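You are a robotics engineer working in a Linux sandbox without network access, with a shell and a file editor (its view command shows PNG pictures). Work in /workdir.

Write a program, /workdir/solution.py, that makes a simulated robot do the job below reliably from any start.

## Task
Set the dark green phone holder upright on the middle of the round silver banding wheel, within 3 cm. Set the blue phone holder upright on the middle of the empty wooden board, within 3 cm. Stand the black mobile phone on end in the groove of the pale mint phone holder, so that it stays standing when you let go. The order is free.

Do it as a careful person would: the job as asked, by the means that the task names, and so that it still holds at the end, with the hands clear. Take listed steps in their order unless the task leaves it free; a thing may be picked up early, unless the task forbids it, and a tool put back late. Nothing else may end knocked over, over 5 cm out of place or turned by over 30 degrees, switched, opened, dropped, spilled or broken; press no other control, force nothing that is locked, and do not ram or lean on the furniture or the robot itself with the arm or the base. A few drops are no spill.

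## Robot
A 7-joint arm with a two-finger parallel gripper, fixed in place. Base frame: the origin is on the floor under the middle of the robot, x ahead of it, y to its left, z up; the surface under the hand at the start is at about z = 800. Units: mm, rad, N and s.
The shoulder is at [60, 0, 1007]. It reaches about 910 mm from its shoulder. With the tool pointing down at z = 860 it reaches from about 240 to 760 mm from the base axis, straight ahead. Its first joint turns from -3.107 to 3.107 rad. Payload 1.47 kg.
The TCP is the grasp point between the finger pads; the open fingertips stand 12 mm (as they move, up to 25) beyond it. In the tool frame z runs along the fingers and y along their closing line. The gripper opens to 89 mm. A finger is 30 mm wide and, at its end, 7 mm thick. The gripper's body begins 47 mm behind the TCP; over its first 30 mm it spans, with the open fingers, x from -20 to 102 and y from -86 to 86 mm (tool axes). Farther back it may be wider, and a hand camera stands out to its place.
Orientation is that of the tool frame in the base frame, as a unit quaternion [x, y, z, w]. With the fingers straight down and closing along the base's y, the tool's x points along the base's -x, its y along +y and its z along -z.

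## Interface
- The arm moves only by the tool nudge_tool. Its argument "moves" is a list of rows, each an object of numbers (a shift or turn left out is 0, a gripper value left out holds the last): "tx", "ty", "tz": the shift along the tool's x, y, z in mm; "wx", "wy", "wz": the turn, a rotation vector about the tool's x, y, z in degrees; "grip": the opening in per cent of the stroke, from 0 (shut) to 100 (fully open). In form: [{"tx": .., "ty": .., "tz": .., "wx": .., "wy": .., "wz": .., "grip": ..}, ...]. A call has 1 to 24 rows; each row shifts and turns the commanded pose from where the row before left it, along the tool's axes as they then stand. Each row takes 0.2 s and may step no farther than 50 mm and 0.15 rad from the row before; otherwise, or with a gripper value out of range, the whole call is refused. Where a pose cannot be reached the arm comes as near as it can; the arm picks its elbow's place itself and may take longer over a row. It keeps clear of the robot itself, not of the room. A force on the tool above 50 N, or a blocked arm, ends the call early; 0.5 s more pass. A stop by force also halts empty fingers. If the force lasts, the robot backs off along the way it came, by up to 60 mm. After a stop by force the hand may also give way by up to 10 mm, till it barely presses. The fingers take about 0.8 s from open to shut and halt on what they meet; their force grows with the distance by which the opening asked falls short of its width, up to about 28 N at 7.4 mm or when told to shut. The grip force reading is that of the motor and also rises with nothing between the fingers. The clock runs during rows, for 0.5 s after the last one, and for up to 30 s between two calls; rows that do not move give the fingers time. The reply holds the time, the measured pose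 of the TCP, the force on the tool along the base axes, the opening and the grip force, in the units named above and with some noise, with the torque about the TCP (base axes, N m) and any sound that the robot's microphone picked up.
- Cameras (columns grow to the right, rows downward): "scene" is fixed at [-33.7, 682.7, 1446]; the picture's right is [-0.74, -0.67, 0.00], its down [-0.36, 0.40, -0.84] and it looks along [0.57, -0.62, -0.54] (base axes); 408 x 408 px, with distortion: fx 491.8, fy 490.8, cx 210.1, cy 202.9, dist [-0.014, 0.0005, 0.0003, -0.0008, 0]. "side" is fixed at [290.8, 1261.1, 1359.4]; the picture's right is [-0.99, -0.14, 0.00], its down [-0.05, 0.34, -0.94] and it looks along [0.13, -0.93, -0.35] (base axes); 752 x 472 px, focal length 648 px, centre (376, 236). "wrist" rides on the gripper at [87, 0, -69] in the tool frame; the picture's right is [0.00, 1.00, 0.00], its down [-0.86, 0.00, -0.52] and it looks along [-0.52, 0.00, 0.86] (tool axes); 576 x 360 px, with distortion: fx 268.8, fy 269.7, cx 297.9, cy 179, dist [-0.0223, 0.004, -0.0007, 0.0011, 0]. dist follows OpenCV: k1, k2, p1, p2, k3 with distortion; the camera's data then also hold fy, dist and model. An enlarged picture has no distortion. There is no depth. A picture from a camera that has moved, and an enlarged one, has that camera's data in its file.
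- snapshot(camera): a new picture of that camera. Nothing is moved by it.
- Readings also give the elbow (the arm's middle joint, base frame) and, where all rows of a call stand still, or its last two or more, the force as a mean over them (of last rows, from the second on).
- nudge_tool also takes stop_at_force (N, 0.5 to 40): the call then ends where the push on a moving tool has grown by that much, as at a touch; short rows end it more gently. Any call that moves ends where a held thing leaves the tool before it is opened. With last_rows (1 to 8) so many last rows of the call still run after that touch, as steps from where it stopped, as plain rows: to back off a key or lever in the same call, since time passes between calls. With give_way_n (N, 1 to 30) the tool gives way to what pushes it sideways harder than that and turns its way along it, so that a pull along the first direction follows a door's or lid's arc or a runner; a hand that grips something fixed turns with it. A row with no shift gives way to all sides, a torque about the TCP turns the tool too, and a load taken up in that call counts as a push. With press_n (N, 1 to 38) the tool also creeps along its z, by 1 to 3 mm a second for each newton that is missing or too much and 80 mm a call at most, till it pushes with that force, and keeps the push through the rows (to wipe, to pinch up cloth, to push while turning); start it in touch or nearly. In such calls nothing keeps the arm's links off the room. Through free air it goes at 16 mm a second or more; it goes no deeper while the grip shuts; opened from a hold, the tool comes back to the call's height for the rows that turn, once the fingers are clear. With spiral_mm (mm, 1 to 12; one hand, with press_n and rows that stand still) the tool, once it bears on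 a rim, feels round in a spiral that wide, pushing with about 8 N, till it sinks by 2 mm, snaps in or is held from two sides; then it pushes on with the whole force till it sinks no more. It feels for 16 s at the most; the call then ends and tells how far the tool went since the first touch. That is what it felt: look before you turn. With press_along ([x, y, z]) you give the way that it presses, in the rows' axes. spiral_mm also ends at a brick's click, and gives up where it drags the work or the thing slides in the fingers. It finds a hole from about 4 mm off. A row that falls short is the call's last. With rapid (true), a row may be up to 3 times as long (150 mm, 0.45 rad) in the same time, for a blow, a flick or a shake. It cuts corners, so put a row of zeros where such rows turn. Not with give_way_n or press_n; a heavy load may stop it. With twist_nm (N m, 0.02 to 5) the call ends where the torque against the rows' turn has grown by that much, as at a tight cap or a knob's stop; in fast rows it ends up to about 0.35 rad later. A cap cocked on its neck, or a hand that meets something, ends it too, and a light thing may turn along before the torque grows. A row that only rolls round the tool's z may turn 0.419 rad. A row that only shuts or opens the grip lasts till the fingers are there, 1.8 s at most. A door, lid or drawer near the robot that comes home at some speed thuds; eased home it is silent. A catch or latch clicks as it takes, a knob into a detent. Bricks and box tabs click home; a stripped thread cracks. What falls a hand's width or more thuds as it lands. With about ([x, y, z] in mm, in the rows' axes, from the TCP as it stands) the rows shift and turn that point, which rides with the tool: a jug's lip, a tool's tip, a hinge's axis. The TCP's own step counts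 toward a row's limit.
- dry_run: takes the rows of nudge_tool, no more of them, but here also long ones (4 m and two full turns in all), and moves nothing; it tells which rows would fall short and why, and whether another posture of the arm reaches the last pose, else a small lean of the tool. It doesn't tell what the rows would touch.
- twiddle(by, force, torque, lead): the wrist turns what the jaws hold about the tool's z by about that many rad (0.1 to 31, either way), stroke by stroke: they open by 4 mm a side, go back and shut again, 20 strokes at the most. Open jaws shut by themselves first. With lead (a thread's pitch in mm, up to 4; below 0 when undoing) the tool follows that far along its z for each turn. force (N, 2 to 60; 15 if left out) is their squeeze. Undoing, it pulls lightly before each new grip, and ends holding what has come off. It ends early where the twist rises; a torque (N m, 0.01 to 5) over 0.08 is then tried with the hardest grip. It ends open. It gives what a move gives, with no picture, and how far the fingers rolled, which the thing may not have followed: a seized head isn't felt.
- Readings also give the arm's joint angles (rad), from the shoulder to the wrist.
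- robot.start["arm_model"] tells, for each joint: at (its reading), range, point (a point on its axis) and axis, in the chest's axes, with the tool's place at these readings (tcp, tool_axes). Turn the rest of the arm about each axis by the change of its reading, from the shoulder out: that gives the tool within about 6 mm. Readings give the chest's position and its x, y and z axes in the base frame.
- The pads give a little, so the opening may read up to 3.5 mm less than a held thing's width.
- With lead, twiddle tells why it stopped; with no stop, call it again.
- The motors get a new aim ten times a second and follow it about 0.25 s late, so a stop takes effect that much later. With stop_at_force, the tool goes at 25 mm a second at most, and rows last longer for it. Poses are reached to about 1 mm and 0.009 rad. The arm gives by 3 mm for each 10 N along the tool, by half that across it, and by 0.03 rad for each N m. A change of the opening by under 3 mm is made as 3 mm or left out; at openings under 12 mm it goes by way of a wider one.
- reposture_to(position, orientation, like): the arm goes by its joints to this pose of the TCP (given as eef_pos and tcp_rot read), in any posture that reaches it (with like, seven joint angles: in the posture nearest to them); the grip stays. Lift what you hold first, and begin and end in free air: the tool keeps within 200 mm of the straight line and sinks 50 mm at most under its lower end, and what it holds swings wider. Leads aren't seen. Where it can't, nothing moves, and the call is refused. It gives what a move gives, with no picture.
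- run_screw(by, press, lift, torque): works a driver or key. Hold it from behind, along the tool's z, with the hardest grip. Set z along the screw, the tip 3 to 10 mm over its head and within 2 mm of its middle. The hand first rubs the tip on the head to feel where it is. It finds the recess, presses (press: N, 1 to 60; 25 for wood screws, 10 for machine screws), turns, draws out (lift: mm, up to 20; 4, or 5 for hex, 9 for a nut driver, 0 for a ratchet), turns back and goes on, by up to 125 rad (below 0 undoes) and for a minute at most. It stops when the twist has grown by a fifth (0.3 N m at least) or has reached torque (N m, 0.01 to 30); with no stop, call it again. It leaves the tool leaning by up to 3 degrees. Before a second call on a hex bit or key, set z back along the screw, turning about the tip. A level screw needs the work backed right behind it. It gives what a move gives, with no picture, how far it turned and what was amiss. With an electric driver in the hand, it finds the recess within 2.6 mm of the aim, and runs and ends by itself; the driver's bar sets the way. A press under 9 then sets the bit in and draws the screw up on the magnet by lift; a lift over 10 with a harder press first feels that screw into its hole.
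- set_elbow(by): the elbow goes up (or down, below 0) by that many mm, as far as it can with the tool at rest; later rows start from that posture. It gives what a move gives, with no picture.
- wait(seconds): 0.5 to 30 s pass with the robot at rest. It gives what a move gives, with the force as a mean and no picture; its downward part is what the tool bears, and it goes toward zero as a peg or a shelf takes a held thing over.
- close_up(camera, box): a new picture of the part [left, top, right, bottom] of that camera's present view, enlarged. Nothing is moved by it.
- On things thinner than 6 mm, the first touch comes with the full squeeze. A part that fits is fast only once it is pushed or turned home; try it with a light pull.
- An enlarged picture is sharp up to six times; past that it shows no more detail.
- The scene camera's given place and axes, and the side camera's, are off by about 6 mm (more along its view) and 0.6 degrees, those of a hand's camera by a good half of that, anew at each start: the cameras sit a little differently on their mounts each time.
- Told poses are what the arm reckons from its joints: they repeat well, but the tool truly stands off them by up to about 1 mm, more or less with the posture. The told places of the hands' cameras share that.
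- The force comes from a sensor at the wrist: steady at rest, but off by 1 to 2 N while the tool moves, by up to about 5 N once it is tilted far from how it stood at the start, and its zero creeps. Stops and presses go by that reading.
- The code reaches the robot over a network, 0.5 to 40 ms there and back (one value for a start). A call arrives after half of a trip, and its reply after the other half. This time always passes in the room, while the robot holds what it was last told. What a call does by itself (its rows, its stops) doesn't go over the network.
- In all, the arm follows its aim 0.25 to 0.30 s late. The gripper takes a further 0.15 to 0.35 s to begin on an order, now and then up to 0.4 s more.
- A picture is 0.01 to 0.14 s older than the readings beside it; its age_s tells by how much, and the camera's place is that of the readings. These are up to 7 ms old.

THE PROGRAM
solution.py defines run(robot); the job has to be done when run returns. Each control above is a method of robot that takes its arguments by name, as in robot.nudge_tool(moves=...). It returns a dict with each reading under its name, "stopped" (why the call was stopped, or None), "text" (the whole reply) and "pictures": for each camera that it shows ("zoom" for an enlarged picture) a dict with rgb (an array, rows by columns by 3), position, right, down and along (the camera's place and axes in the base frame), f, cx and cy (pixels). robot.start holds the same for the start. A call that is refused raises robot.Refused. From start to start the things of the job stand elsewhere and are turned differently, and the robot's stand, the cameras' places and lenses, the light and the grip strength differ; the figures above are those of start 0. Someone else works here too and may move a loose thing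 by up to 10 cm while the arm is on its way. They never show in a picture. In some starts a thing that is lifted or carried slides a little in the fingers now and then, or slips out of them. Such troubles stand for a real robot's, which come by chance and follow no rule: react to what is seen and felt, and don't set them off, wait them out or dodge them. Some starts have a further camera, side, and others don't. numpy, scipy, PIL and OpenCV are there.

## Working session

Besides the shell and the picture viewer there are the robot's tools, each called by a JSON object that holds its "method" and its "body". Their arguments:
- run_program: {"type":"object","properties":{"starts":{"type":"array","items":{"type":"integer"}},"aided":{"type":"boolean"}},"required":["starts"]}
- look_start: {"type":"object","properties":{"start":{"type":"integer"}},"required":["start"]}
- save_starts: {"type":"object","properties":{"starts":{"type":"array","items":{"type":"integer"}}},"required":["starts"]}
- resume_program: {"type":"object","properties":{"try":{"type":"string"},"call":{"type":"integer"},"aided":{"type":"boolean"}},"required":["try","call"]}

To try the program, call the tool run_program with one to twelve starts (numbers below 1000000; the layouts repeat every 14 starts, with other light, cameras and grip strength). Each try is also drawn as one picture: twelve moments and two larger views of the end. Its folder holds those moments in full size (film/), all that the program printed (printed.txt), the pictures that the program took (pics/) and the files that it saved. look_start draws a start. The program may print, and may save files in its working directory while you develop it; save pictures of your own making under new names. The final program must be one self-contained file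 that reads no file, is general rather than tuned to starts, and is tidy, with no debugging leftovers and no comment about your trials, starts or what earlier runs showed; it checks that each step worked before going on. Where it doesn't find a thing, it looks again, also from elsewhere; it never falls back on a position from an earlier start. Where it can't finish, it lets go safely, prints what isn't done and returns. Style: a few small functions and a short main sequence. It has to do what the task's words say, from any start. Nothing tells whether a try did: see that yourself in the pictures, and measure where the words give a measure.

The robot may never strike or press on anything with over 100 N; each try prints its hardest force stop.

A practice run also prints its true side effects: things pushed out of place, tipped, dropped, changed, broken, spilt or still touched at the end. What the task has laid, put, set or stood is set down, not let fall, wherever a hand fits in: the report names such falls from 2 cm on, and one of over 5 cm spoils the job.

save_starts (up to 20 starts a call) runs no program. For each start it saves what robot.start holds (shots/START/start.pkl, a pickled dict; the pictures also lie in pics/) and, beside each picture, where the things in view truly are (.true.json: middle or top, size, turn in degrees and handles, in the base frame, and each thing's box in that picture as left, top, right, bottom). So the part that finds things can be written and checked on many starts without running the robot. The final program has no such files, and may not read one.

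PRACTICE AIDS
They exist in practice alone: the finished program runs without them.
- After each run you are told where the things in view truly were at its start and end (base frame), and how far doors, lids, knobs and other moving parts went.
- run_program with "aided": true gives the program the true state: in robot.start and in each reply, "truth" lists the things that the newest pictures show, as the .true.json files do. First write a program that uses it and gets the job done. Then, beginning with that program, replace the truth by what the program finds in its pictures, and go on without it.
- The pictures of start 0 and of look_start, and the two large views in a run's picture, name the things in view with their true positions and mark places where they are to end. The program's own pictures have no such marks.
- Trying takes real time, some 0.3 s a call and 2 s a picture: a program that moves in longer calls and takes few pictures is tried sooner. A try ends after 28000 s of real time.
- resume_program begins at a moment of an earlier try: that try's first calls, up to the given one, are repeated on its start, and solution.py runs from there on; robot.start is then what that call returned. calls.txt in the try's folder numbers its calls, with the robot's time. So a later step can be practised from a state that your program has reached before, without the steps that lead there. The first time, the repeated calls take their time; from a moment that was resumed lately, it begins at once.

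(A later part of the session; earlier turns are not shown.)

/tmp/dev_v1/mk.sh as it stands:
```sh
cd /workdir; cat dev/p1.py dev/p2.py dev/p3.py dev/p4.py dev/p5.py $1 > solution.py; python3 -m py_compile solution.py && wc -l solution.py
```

```bash
cd /workdir; cat dev/p4.py dev/p5.py
```

```text
# ---------------------------------------------------------------- planning

# tool: the tool's pose in the thing's frame; opening: before the fingers shut; width: after
Grip = namedtuple("Grip", "tool opening width cost")
# pivot: the frame in the thing that is to end at place (x, y, z, yaw, pitch), coming down by drop
Goal = namedtuple("Goal", "pivot place turn drop cost")
Plan = namedtuple("Plan", "grip goal posture lift")


def low_grip(x, heading, tilt, gap, opening, width, cost, short=0.0):
    """A grip centred on x, or short of it, whose lowest fingertip corner ends gap above the underside."""
    lean = np.radians(tilt)
    back = (8 * np.sin(lean) + short) * frame(yaw=heading)[:2, 0]
    height = gap + fingertip(width) * np.cos(lean) + 16 * abs(np.sin(lean))
    return Grip(tool_frame(x - back[0], -back[1], height, heading, tilt), opening, width, cost)


def holder_grips(name):
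    """By the ends of the rolls, across the big roll or across both; at the end of the reach, by the near edge."""
    big, small, _ = SHAPES[name]
    length, span, girth = np.ptp(big[:, 1]) + 1, small[:, 0].max() - big[:, 0].min(), np.ptp(big[:, 0])
    middle = big[:, 0].mean()
    kinds = [(middle + 10, 0, 3, OPEN, length, 0), (middle + 10, 0, 14, OPEN, length, 22),
             (middle, 90, 9, girth + 10, girth, 25)]
    if span < OPEN - 10:
        kinds.append((0, 90, 3, OPEN, span, 6))
    grips = [low_grip(x, heading + flip, tilt, gap, opening, width, cost + tilt / 4)
             for x, heading, gap, opening, width, cost in kinds
             for flip in (0, 180) for tilt in (0, 12, 24, 34, 42, 48, 54, 60)]
    return grips + [low_grip(x if heading else 0, heading + flip, tilt, gap, opening, width, cost + 45, short=22)
                    for x, heading, gap, opening, width, cost in kinds for flip in (0, 180) for tilt in (48, 54, 60)]


def phone_grips():
    """By the long sides, clear of the buttons, and tilted so that the hand stays up when the phone stands."""
    return [low_grip(x, heading, tilt, gap, OPEN, PHONE_WIDTH, abs(tilt) / 2 + gap) for gap in (1.3, -4)
            for heading, tilt, x in ((0, -9, -14), (0, -15, -14), (0, -22, -15), (180, 45, -6), (180, 52, -6),
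                                     (180, -15, -9), (180, -22, -9), (0, 45, -7), (0, 52, -7))]


def holder_goals(world, name, base):
    """The middle of the base's top, at any turn."""
    x, y, z = world.pose(base)[:3, 3] + [0, 0, top_of(base)]
    yaw = yaw_of(world.pose(name))
    return [Goal(np.eye(4), (x, y, z, yaw + turn, 0), turn, 32, abs(turn) / 60) for turn in range(-180, 181, 30)]


def phone_goals(world, name, base):
    """One end in the groove and the screen towards the small roll; rather the top end up."""
    x, y, z = apply(world.pose(base), [[GROOVE_X, 0, GROOVE_FLOOR]])[0]
    goals = []
    for foot, cost in zip(FEET, (0, 40)):
        yaw = yaw_of(world.pose(name) @ foot)
        turn = wrap(yaw_of(world.pose(base)) + 180 - yaw)
        goals += [Goal(foot, (x, y, z, yaw + way, 90 - INSERT_LEAN), way, 60, cost + abs(way) / 60)
                  for way in (turn, turn - np.copysign(360, turn))]
    return goals


def goal_pose(goal, up, pitch):
    """The thing's pose at a height over its goal and at a pitch."""
    x, y, z, yaw, _ = goal.place
    return frame(x, y, z + up, yaw, pitch) @ np.linalg.inv(goal.pivot)


def carry_path(pose, goal, lift):
    """Poses of the thing: 2 up, 20 across, 6 tipping it up and 3 down."""
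    up, pitch = max(goal.drop, pose[2, 3] + lift - goal.place[2]), goal.place[4]
    first, last = [*pose[:2, 3], pose[2, 3] + lift, 0], [*goal_pose(goal, up, 0)[:3, 3], goal.turn]
    x, y, z, turn = np.linspace(first, last, 21)[1:].T
    return np.concatenate([raised(pose, np.array([lift / 2, lift])), frame(x, y, z, yaw_of(pose) + turn),
                           goal_pose(goal, up, np.linspace(0, pitch, 7)[1:]),
                           goal_pose(goal, np.linspace(up, 0, 4)[1:], pitch)])


def crowding(free, least, plenty):
    """Cost of a clearance: nothing from plenty on, and no go under least."""
    return np.where(free < least, np.inf, 25 * np.clip((plenty - free) / (plenty - least), 0, 1) ** 2)


def nearness(points, obstacles, least, plenty):
    """Cost of how near each plan's points come to the obstacles."""
    distance, low = np.full(points.shape[:-1], float(plenty)), points[..., 2] < obstacles.maxes[2] + plenty
    distance[low] = obstacles.query(points[low], distance_upper_bound=plenty)[0]
    return crowding(distance.reshape(len(points), -1).min(1), least, plenty)


def tightness(points, things, world, least, plenty):
    """The same for the known things and the clutter; that is less sure, so it bars no plan."""
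    return nearness(points, things, least, plenty) + np.minimum(nearness(points, world.clutter, least, plenty), 35)


def strain(model, postures, miss, things, world):
    """Cost of postures that are nearly stretched out, near a joint's limit, or low with the forearm."""
    tool, points, _ = model.forward(postures.reshape(-1, 7))
    reach = np.linalg.norm(points[:, 4] - points[:, 1], axis=1).reshape(len(postures), -1).max(1)
    longest = np.linalg.norm(np.diff(model.points[[1, 3, 4]], axis=0), axis=1).sum()
    room = np.minimum(postures - model.limits[0], model.limits[1] - postures).min((1, 2))
    chain = [points[:, 3], points[:, 4], apply(tool, [WRIST])[:, 0], apply(tool, [[0, 0, -140]])[:, 0]]
    axis = np.concatenate([np.linspace(a, b, count, axis=1) for a, b, count in zip(chain, chain[1:], (8, 2, 4))], 1)
    axis = axis.reshape(len(postures), -1, 3)
    return (np.where(miss > 3, np.inf, 0) + crowding(longest - reach, 0.5, 15) + crowding(room, 0.1, 0.5)
            + tightness(axis, things, world, 53, 78) + crowding(axis[..., 2].min(1) - TABLE, 53, 78))


def usable_grips(model, world, name, grips, things):
    """The best grips that can be reached from above: cost, grip, posture over it and at it."""
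    tools = [world.pose(name) @ grip.tool for grip in grips]
    paths = np.array([[above(hover(tool)), hover(tool), *raised(tool, [top_of(name) + 8, 10, 0])] for tool in tools])
    postures, miss = model.follow(paths, model.posture(paths[:, 0])[0])
    hands = apply(paths, np.array([hand_points(grip.opening) for grip in grips])[:, None])
    costs = (strain(model, postures, miss, things, world) + [grip.cost for grip in grips]
             + tightness(hands, things, world, 2, 10) + nearness(hands, world.obstacles([name]), 2, 5)
             + crowding(hands[..., 2].min((1, 2)) - TABLE, 0, 1))
    return [(costs[i], grips[i], postures[i, 0], postures[i, -1]) for i in np.argsort(costs)[:6] if costs[i] < np.inf]


def make_plan(model, world, name, grips, goals):
    """The best way to grip the thing and to carry it, as low as is safe, to one of the goals."""
    things = world.obstacles(set(world.poses) - {name})
    options = [(cost + goal.cost + lift / 8, at, Plan(grip, goal, over, lift))
               for cost, grip, over, at in usable_grips(model, world, name, grips, things)
               for goal in goals for lift in (34, 48, 66, 90, 130)]
    if not options:
        raise Setback(f"there is no room or reach to grip the {TITLES[name]}")
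    costs, starts, plans = zip(*options)
    carried = np.array([carry_path(world.pose(name), plan.goal, plan.lift) for plan in plans])
    paths = carried @ np.array([plan.grip.tool for plan in plans])[:, None]
    hands = apply(paths[:, 2:], np.array([hand_points(plan.grip.opening) for plan in plans])[:, None])
    costs = (strain(model, *model.follow(paths, np.array(starts)), things, world) + costs
             + tightness(hands, things, world, 3, 20) + crowding(hands[..., 2].min((1, 2)) - TABLE, 3, 20)
             + tightness(apply(carried[:, 2:28], solid(name, 30.0)), things, world, 8, 26))
    if costs.min() == np.inf:
        raise Setback(f"there is no free way for the {TITLES[name]}")
    return plans[np.argmin(costs)]


# ---------------------------------------------------------------- handling

class Load:
    """A thing in the fingers: how it sits there, and the way that it has come."""

    def __init__(self, arm, world, name, grip):
        self.arm, self.world, self.name, self.grip = arm, world, name, grip
        self.seat, self.trail = grip.tool, [world.poses.pop(name)]

    def pose(self):
        return self.arm.pose @ np.linalg.inv(self.seat)

    def check(self):
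        """Sees how the thing sits now, as it may slide; returns the view past it."""
        view = self.world.view()
        views = [view.around(self.name, self.pose())]
        pose = fit(views, self.name, [self.pose()], [0, 2, 4], self.arm.pose)
        if abs(self.arm.opening - self.grip.width) > 8 or match(views, self.name, pose) < GOOD_MATCH:
            raise Setback(f"the {TITLES[self.name]} has slipped")
        self.seat = np.linalg.solve(pose, self.arm.pose)
        return view.without(SHAPES[self.name], pose)

    def lift(self, poses):
        self.arm.move(*poses @ self.seat, step=9.0)
        self.trail.append(poses[-1])
        self.check()
        if not within(self.seat, self.grip.tool, 2 + top_of(self.name) / 3, 15):
            raise Setback(f"the {TITLES[self.name]} has slid in the fingers")

    def carry(self, poses):
        """Takes the thing through the poses, with a check after each stretch."""
        corners, stretch = np.vstack(SHAPES[self.name]), []
        for count, pose in enumerate(poses, 1):
            stretch.append(pose)
            if count == len(poses) or np.abs(apply(pose, corners) - apply(self.trail[-1], corners)).max() > 110:
                self.arm.move(*np.array(self.trail[-1:] + stretch) @ self.seat, step=25.0)
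                self.trail, stretch = self.trail + stretch, []
                self.check()

    def aim(self, base):
        """Looks past the thing at what it is to go on; returns the small correction for its goal."""
        last = self.world.pose(base)
        views = [self.check().around(base, last)]
        pose = fit(views, base, [last])
        if match(views, base, pose) < GOOD_MATCH / 2 or not within(pose, last, 20, 20):
            raise Setback(f"the {TITLES[base]} is no longer where it was")
        self.world.poses[base] = pose
        return pose @ np.linalg.inv(last)

    def lower(self, pose):
        """Sets the thing down on a pose by feel."""
        height = max(self.pose()[2, 3] - pose[2, 3], 12)
        self.arm.settle(raised(pose, height) @ self.seat)
        touched = self.arm.feel_down(height - 10, step=3.0, force=5.0) or self.arm.feel_down(20)
        self.check()
        if not touched or abs(self.pose()[2, 3] - pose[2, 3]) > 8 or not within(self.pose(), pose, angle=15):
            raise Setback(f"the {TITLES[self.name]} has not come to rest where it should")

    def put_back(self):
        origin = self.trail[0]
        self.carry(self.trail[-2:0:-1])
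        self.lower(origin)


def pick(arm, world, name, base, grips, goals):
    """Goes down to a thing, with a look at it from two heights, grips it and returns the plan for it."""
    for _ in range(6):
        plan = make_plan(arm.model, world, name, grips, goals(world, name, base))
        arm.travel(hover(world.pose(name) @ plan.grip.tool), plan.posture)
        if world.stays_put(name):
            arm.grip(plan.grip.opening)
            arm.move(raised(world.pose(name) @ plan.grip.tool, top_of(name) + 8), step=20.0)
            if world.stays_put(name):
                break
    else:
        raise Setback(f"the {TITLES[name]} is never where it was last seen")
    tool = world.pose(name) @ plan.grip.tool
    arm.settle(raised(tool, top_of(name) + 8))
    arm.move(tool, step=5.0, stop_at_force=5.0)
    arm.settle(tool)
    arm.grip(0)
    if abs(arm.opening - plan.grip.width) > 5:
        raise Setback(f"the fingers have shut to {arm.opening:.0f} mm on the {TITLES[name]}")
    return plan


def bring(arm, world, name, base, grips, goals):
    """Picks a thing up and lowers it on its base; if that goes wrong, takes it back."""
    plan = pick(arm, world, name, base, grips, goals)
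    path = carry_path(world.pose(name), plan.goal, plan.lift)
    load = Load(arm, world, name, plan.grip)
    try:
        load.lift(path[:2])
        load.carry(path[2:28 if plan.goal.place[4] else 22])
        load.lower(load.aim(base) @ path[-1])
    except Setback:
        arm.rest()
        if arm.holds():
            load.put_back()
        raise
    return load


def let_go(arm):
    """Lowers what the fingers may still hold till it is borne, frees it and lifts the open hand clear."""
    arm.rest()
    if arm.holds():
        arm.feel_down(150, step=1.5)
        arm.grip(arm.opening + 13)
    arm.rise()
    arm.grip(OPEN)


# ---------------------------------------------------------------- the job

def set_holder(arm, world, name, base):
    load = bring(arm, world, name, base, holder_grips(name), holder_goals)
    arm.grip(load.grip.opening)


def stand_phone(arm, world, name, base):
    """Lowers the phone into the groove nearly upright, leans it back on the big roll and lets go."""
    bring(arm, world, name, base, phone_grips(), phone_goals)
    hinge = world.pose(base) @ frame(GROOVE_X, 0, GROOVE_FLOOR + 10)
    leaning = hinge @ frame(pitch=np.linspace(0, RELEASE_LEAN - INSERT_LEAN, 9)) @ np.linalg.inv(hinge)
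    arm.move(*leaning @ raised(arm.pose, 2), step=3.0)
    if arm.force[2] < 0:
        arm.feel_down(6)
    arm.grip(OPEN)
    arm.move(arm.pose @ frame(z=-60), step=10.0)


def is_done(world, name, base):
    if name == "phone":
        return world.phone_stands
    if name not in world.poses or base not in world.poses:
        return False
    offset = world.poses[name][:3, 3] - world.poses[base][:3, 3]
    return np.hypot(*offset[:2]) < 18 and abs(offset[2] - top_of(base)) < 3


def priority(world, name, base):
    """The phone comes last; of the holders, first the one that has not to be carried over other things."""
    if name == "phone" or name not in world.poses or base not in world.poses:
        return 0
    way = np.linspace(world.poses[name][:3, 3], world.poses[base][:3, 3])
    return min(60, 1 + world.obstacles(set(world.poses) - {name, base}).query(way)[0].min())


STEPS = [(set_holder, "green", "wheel"), (set_holder, "blue", "board"), (stand_phone, "phone", "mint")]
MOST_TRIES = 9


def run(robot):
    arm = Arm(robot)
    world = World(arm)
    undone, tries = STEPS, dict.fromkeys(STEPS, 0)
    for _ in range(len(STEPS) * MOST_TRIES + 1):
        try:
            let_go(arm)
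            world.survey()
            undone = [step for step in STEPS if not is_done(world, *step[1:])]
            step = min(undone, key=lambda step: (tries[step] // 3, -priority(world, *step[1:])), default=None)
            if step is None or tries[step] == MOST_TRIES:
                break
            tries[step] += 1
            step[0](arm, world, *step[1:])
        except (Setback, robot.Refused) as reason:
            print(f"Setback: {reason}")
    else:
        let_go(arm)
    for _, name, base in undone:
        print(f"Not done: the {TITLES[name]} is not on the {TITLES[base]}.")
    if not undone:
        print("Done: both holders are in place and the phone stands in the groove.")
```

```bash
cd /workdir; cat dev/harness.py; cat dev/off2.py; cat dev/drop.py; cat /tmp/cases.py; sh dev/mk.sh dev/harness.py
```

```text
import pickle as _pickle, traceback as _tb, time as _time
_EV=[]
class _Spy:
    def __init__(s,robot): s._r=robot; s.start=robot.start; s.Refused=robot.Refused; s.log=[]; s.calls=[]; s.last=robot.start; s.n=0
    def __getattr__(s,name):
        f=getattr(s._r,name)
        def call(**kw):
            s.n+=1
            try: rep=f(**kw)
            except s._r.Refused as e:
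                print('  refused',s.n,name,e); raise
            if 'eef_pos' in rep: s.last=rep
            if rep.get('stopped') and 'stop_at_force' not in kw: print('  stopped',s.n,rep['stopped'][:60])
            s.calls.append(dict(n=s.n,name=name,kw=kw,rep={k:v for k,v in rep.items() if k!='pictures'}))
            if name in('snapshot','close_up'):
                p=dict(list(rep['pictures'].values())[0])
                s.log.append(dict(n=s.n,kw=kw,pic=p,truth=rep.get('truth'),read={k:s.last[k] for k in('eef_pos','tcp_rot','grip_width','clock')}))
            return rep
        return call
_run=run; _spy=None
def _ev(*a): _EV.append((_spy.n,round(_spy.last['clock'],1))+a)
def _p(P): return None if P is None else [*np.round(P[:3,3],1).tolist(),round(float(yaw_of(P)),1),round(float(np.degrees(np.arcsin(np.clip(P[2,0],-1,1)))),1)]
_match=match; _M=[0]
def match(*a):
    _M[0]=round(float(_match(*a)),2); _M.append(_M[0]); return _M[0]
_locate=World.locate
def _l(s,name,views):
    r=_locate(s,name,views); _ev('locate',name,len(views),_p(s.poses.get(name)),_M[0]); return r
World.locate=_l
_lsp=World.locate_phone
def _l2(s,views):
    k=len(_M); _lsp(s,views); _ev('locate','phone',len(views),_p(s.poses.get('phone')),'standing',s.phone_stands,*_M[k:])
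World.locate_phone=_l2
def apart(a,b):
    step=np.linalg.inv(a)@b
    return np.linalg.norm(step[:3,3]),np.degrees(Rotation.from_matrix(step[:3,:3]).magnitude())
_mp=make_plan
def make_plan(model,world,name,grips,goals):
    t=_time.process_time(); p=_mp(model,world,name,grips,goals); T=p.grip.tool
    _ev('plan',name,'at',np.round(T[:3,3]).tolist(),'head',round(yaw_of(T)),'tilt',round(np.degrees(np.arcsin(T[2,0]))),'turn',round(p.goal.turn),'lift',p.lift,'cpu',round(_time.process_time()-t,1)); return p
_ck=Load.check
def _c(s):
    try: return _ck(s)
    finally:
        d=np.linalg.solve(s.seat,s.grip.tool)
        _ev('check',s.name,_p(s.pose()),'slide',np.round(d[[0,2],3],1).tolist(),round(apart(s.seat,s.grip.tool)[1],1),_M[0],s.arm.opening,_spy.last['finger_force'],'Fz',s.arm.force[2].item())
Load.check=_c
_cf=Load.aim
def _c2(s,base):
    was=_p(s.world.poses.get(base))
    try: return _cf(s,base)
    finally: _ev('confirm',base,was,_p(s.world.poses.get(base)),_M[0])
Load.aim=_c2
_init=Setback.__init__
def _i(s,m): _init(s,m); _ev('SETBACK',m)
Setback.__init__=_i
def run(robot):
    global _spy
    _spy=spy=_Spy(robot)
    try: _run(spy)
    finally:
        _pickle.dump(dict(start=robot.start,log=spy.log,calls=spy.calls),open('log.pkl','wb'))
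        open('events.txt','w').write('\n'.join(' '.join(map(str,e)) for e in _EV)+'\n')
import sys,pickle,glob,time; sys.path.insert(0,'/workdir')
from util import *
import numpy as np
np.set_printoptions(suppress=True,precision=2,linewidth=190)
g={}
for p in ('p1','p2','p3','p4','p5'): exec(compile(open(f'/workdir/dev/{p}.py').read(),p,'exec'),g)
globals().update({k:v for k,v in g.items() if not k.startswith('__')})
class FakeRobot:
    def __init__(s,start): s.start=start
def toolof(l):
    T=np.eye(4); T[:3,:3]=Rotation.from_quat(l['read']['tcp_rot']).as_matrix(); T[:3,3]=l['read']['eef_pos']; return T
class Run:
    def __init__(s,run,n0=6):
        s.d=pickle.load(open(f'/workdir/runs/{run}/log.pkl','rb')); s.L=s.d['log']
        s.arm=Arm(FakeRobot(s.d['start'])); s.w=World(s.arm)
        s.w.calibrate([(undistorted(l['pic']),toolof(l)) for l in s.L[:n0]])
    def view(s,i):
        l=s.L[i]; s.arm.opening=l['read']['grip_width']; return s.w.corrected(undistorted(l['pic']),toolof(l))
    def views(s,idx): return [s.view(i) for i in idx]
def P(p): return None if p is None else [*np.round(p[:3,3],1).tolist(),round(float(yaw_of(p)),1),round(float(np.degrees(np.arcsin(np.clip(p[2,0],-1,1)))),1)]

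# forced drop (practice only)
_CASES={}
_carry=Load.carry; _dropped=[False]
def _cy(s,poses):
    k=_CASE[1]
    if _dropped[0] or len(poses)<20: return _carry(s,poses)
    _dropped[0]=True
    if callable(k): k=k(s,poses)
    _carry(s,poses[:k+1]); print('dropping at',k,_p(s.pose()))
    s.arm.grip(OPEN); s.arm.rest(); raise Setback('dropped')
Load.carry=_cy
_run2=run
def run(robot):
    global _CASE,STEPS,MOST_TRIES
    import os
    n=int(os.getcwd().split('start')[-1]) if 'start' in os.getcwd() else None
    _CASE=_CASES[n]; STEPS=[s for s in STEPS if s[1]==_CASE[0]]; MOST_TRIES=_CASE[2]
    _run2(robot)
def _near(name,dist):
    def k(s,poses):
        d=np.linalg.norm(poses[:20,:2,3]-s.world.poses[name][:2,3],axis=1)
        return int(np.argmin(np.abs(d[:np.argmin(d)+1]-dist)))
    return k
_CASES={1:("phone",20,3),2:("phone",21,3),6:("phone",15,3),9:("phone",22,3),13:("phone",24,3),4:("phone",13,3),
 }
1037 solution.py
```

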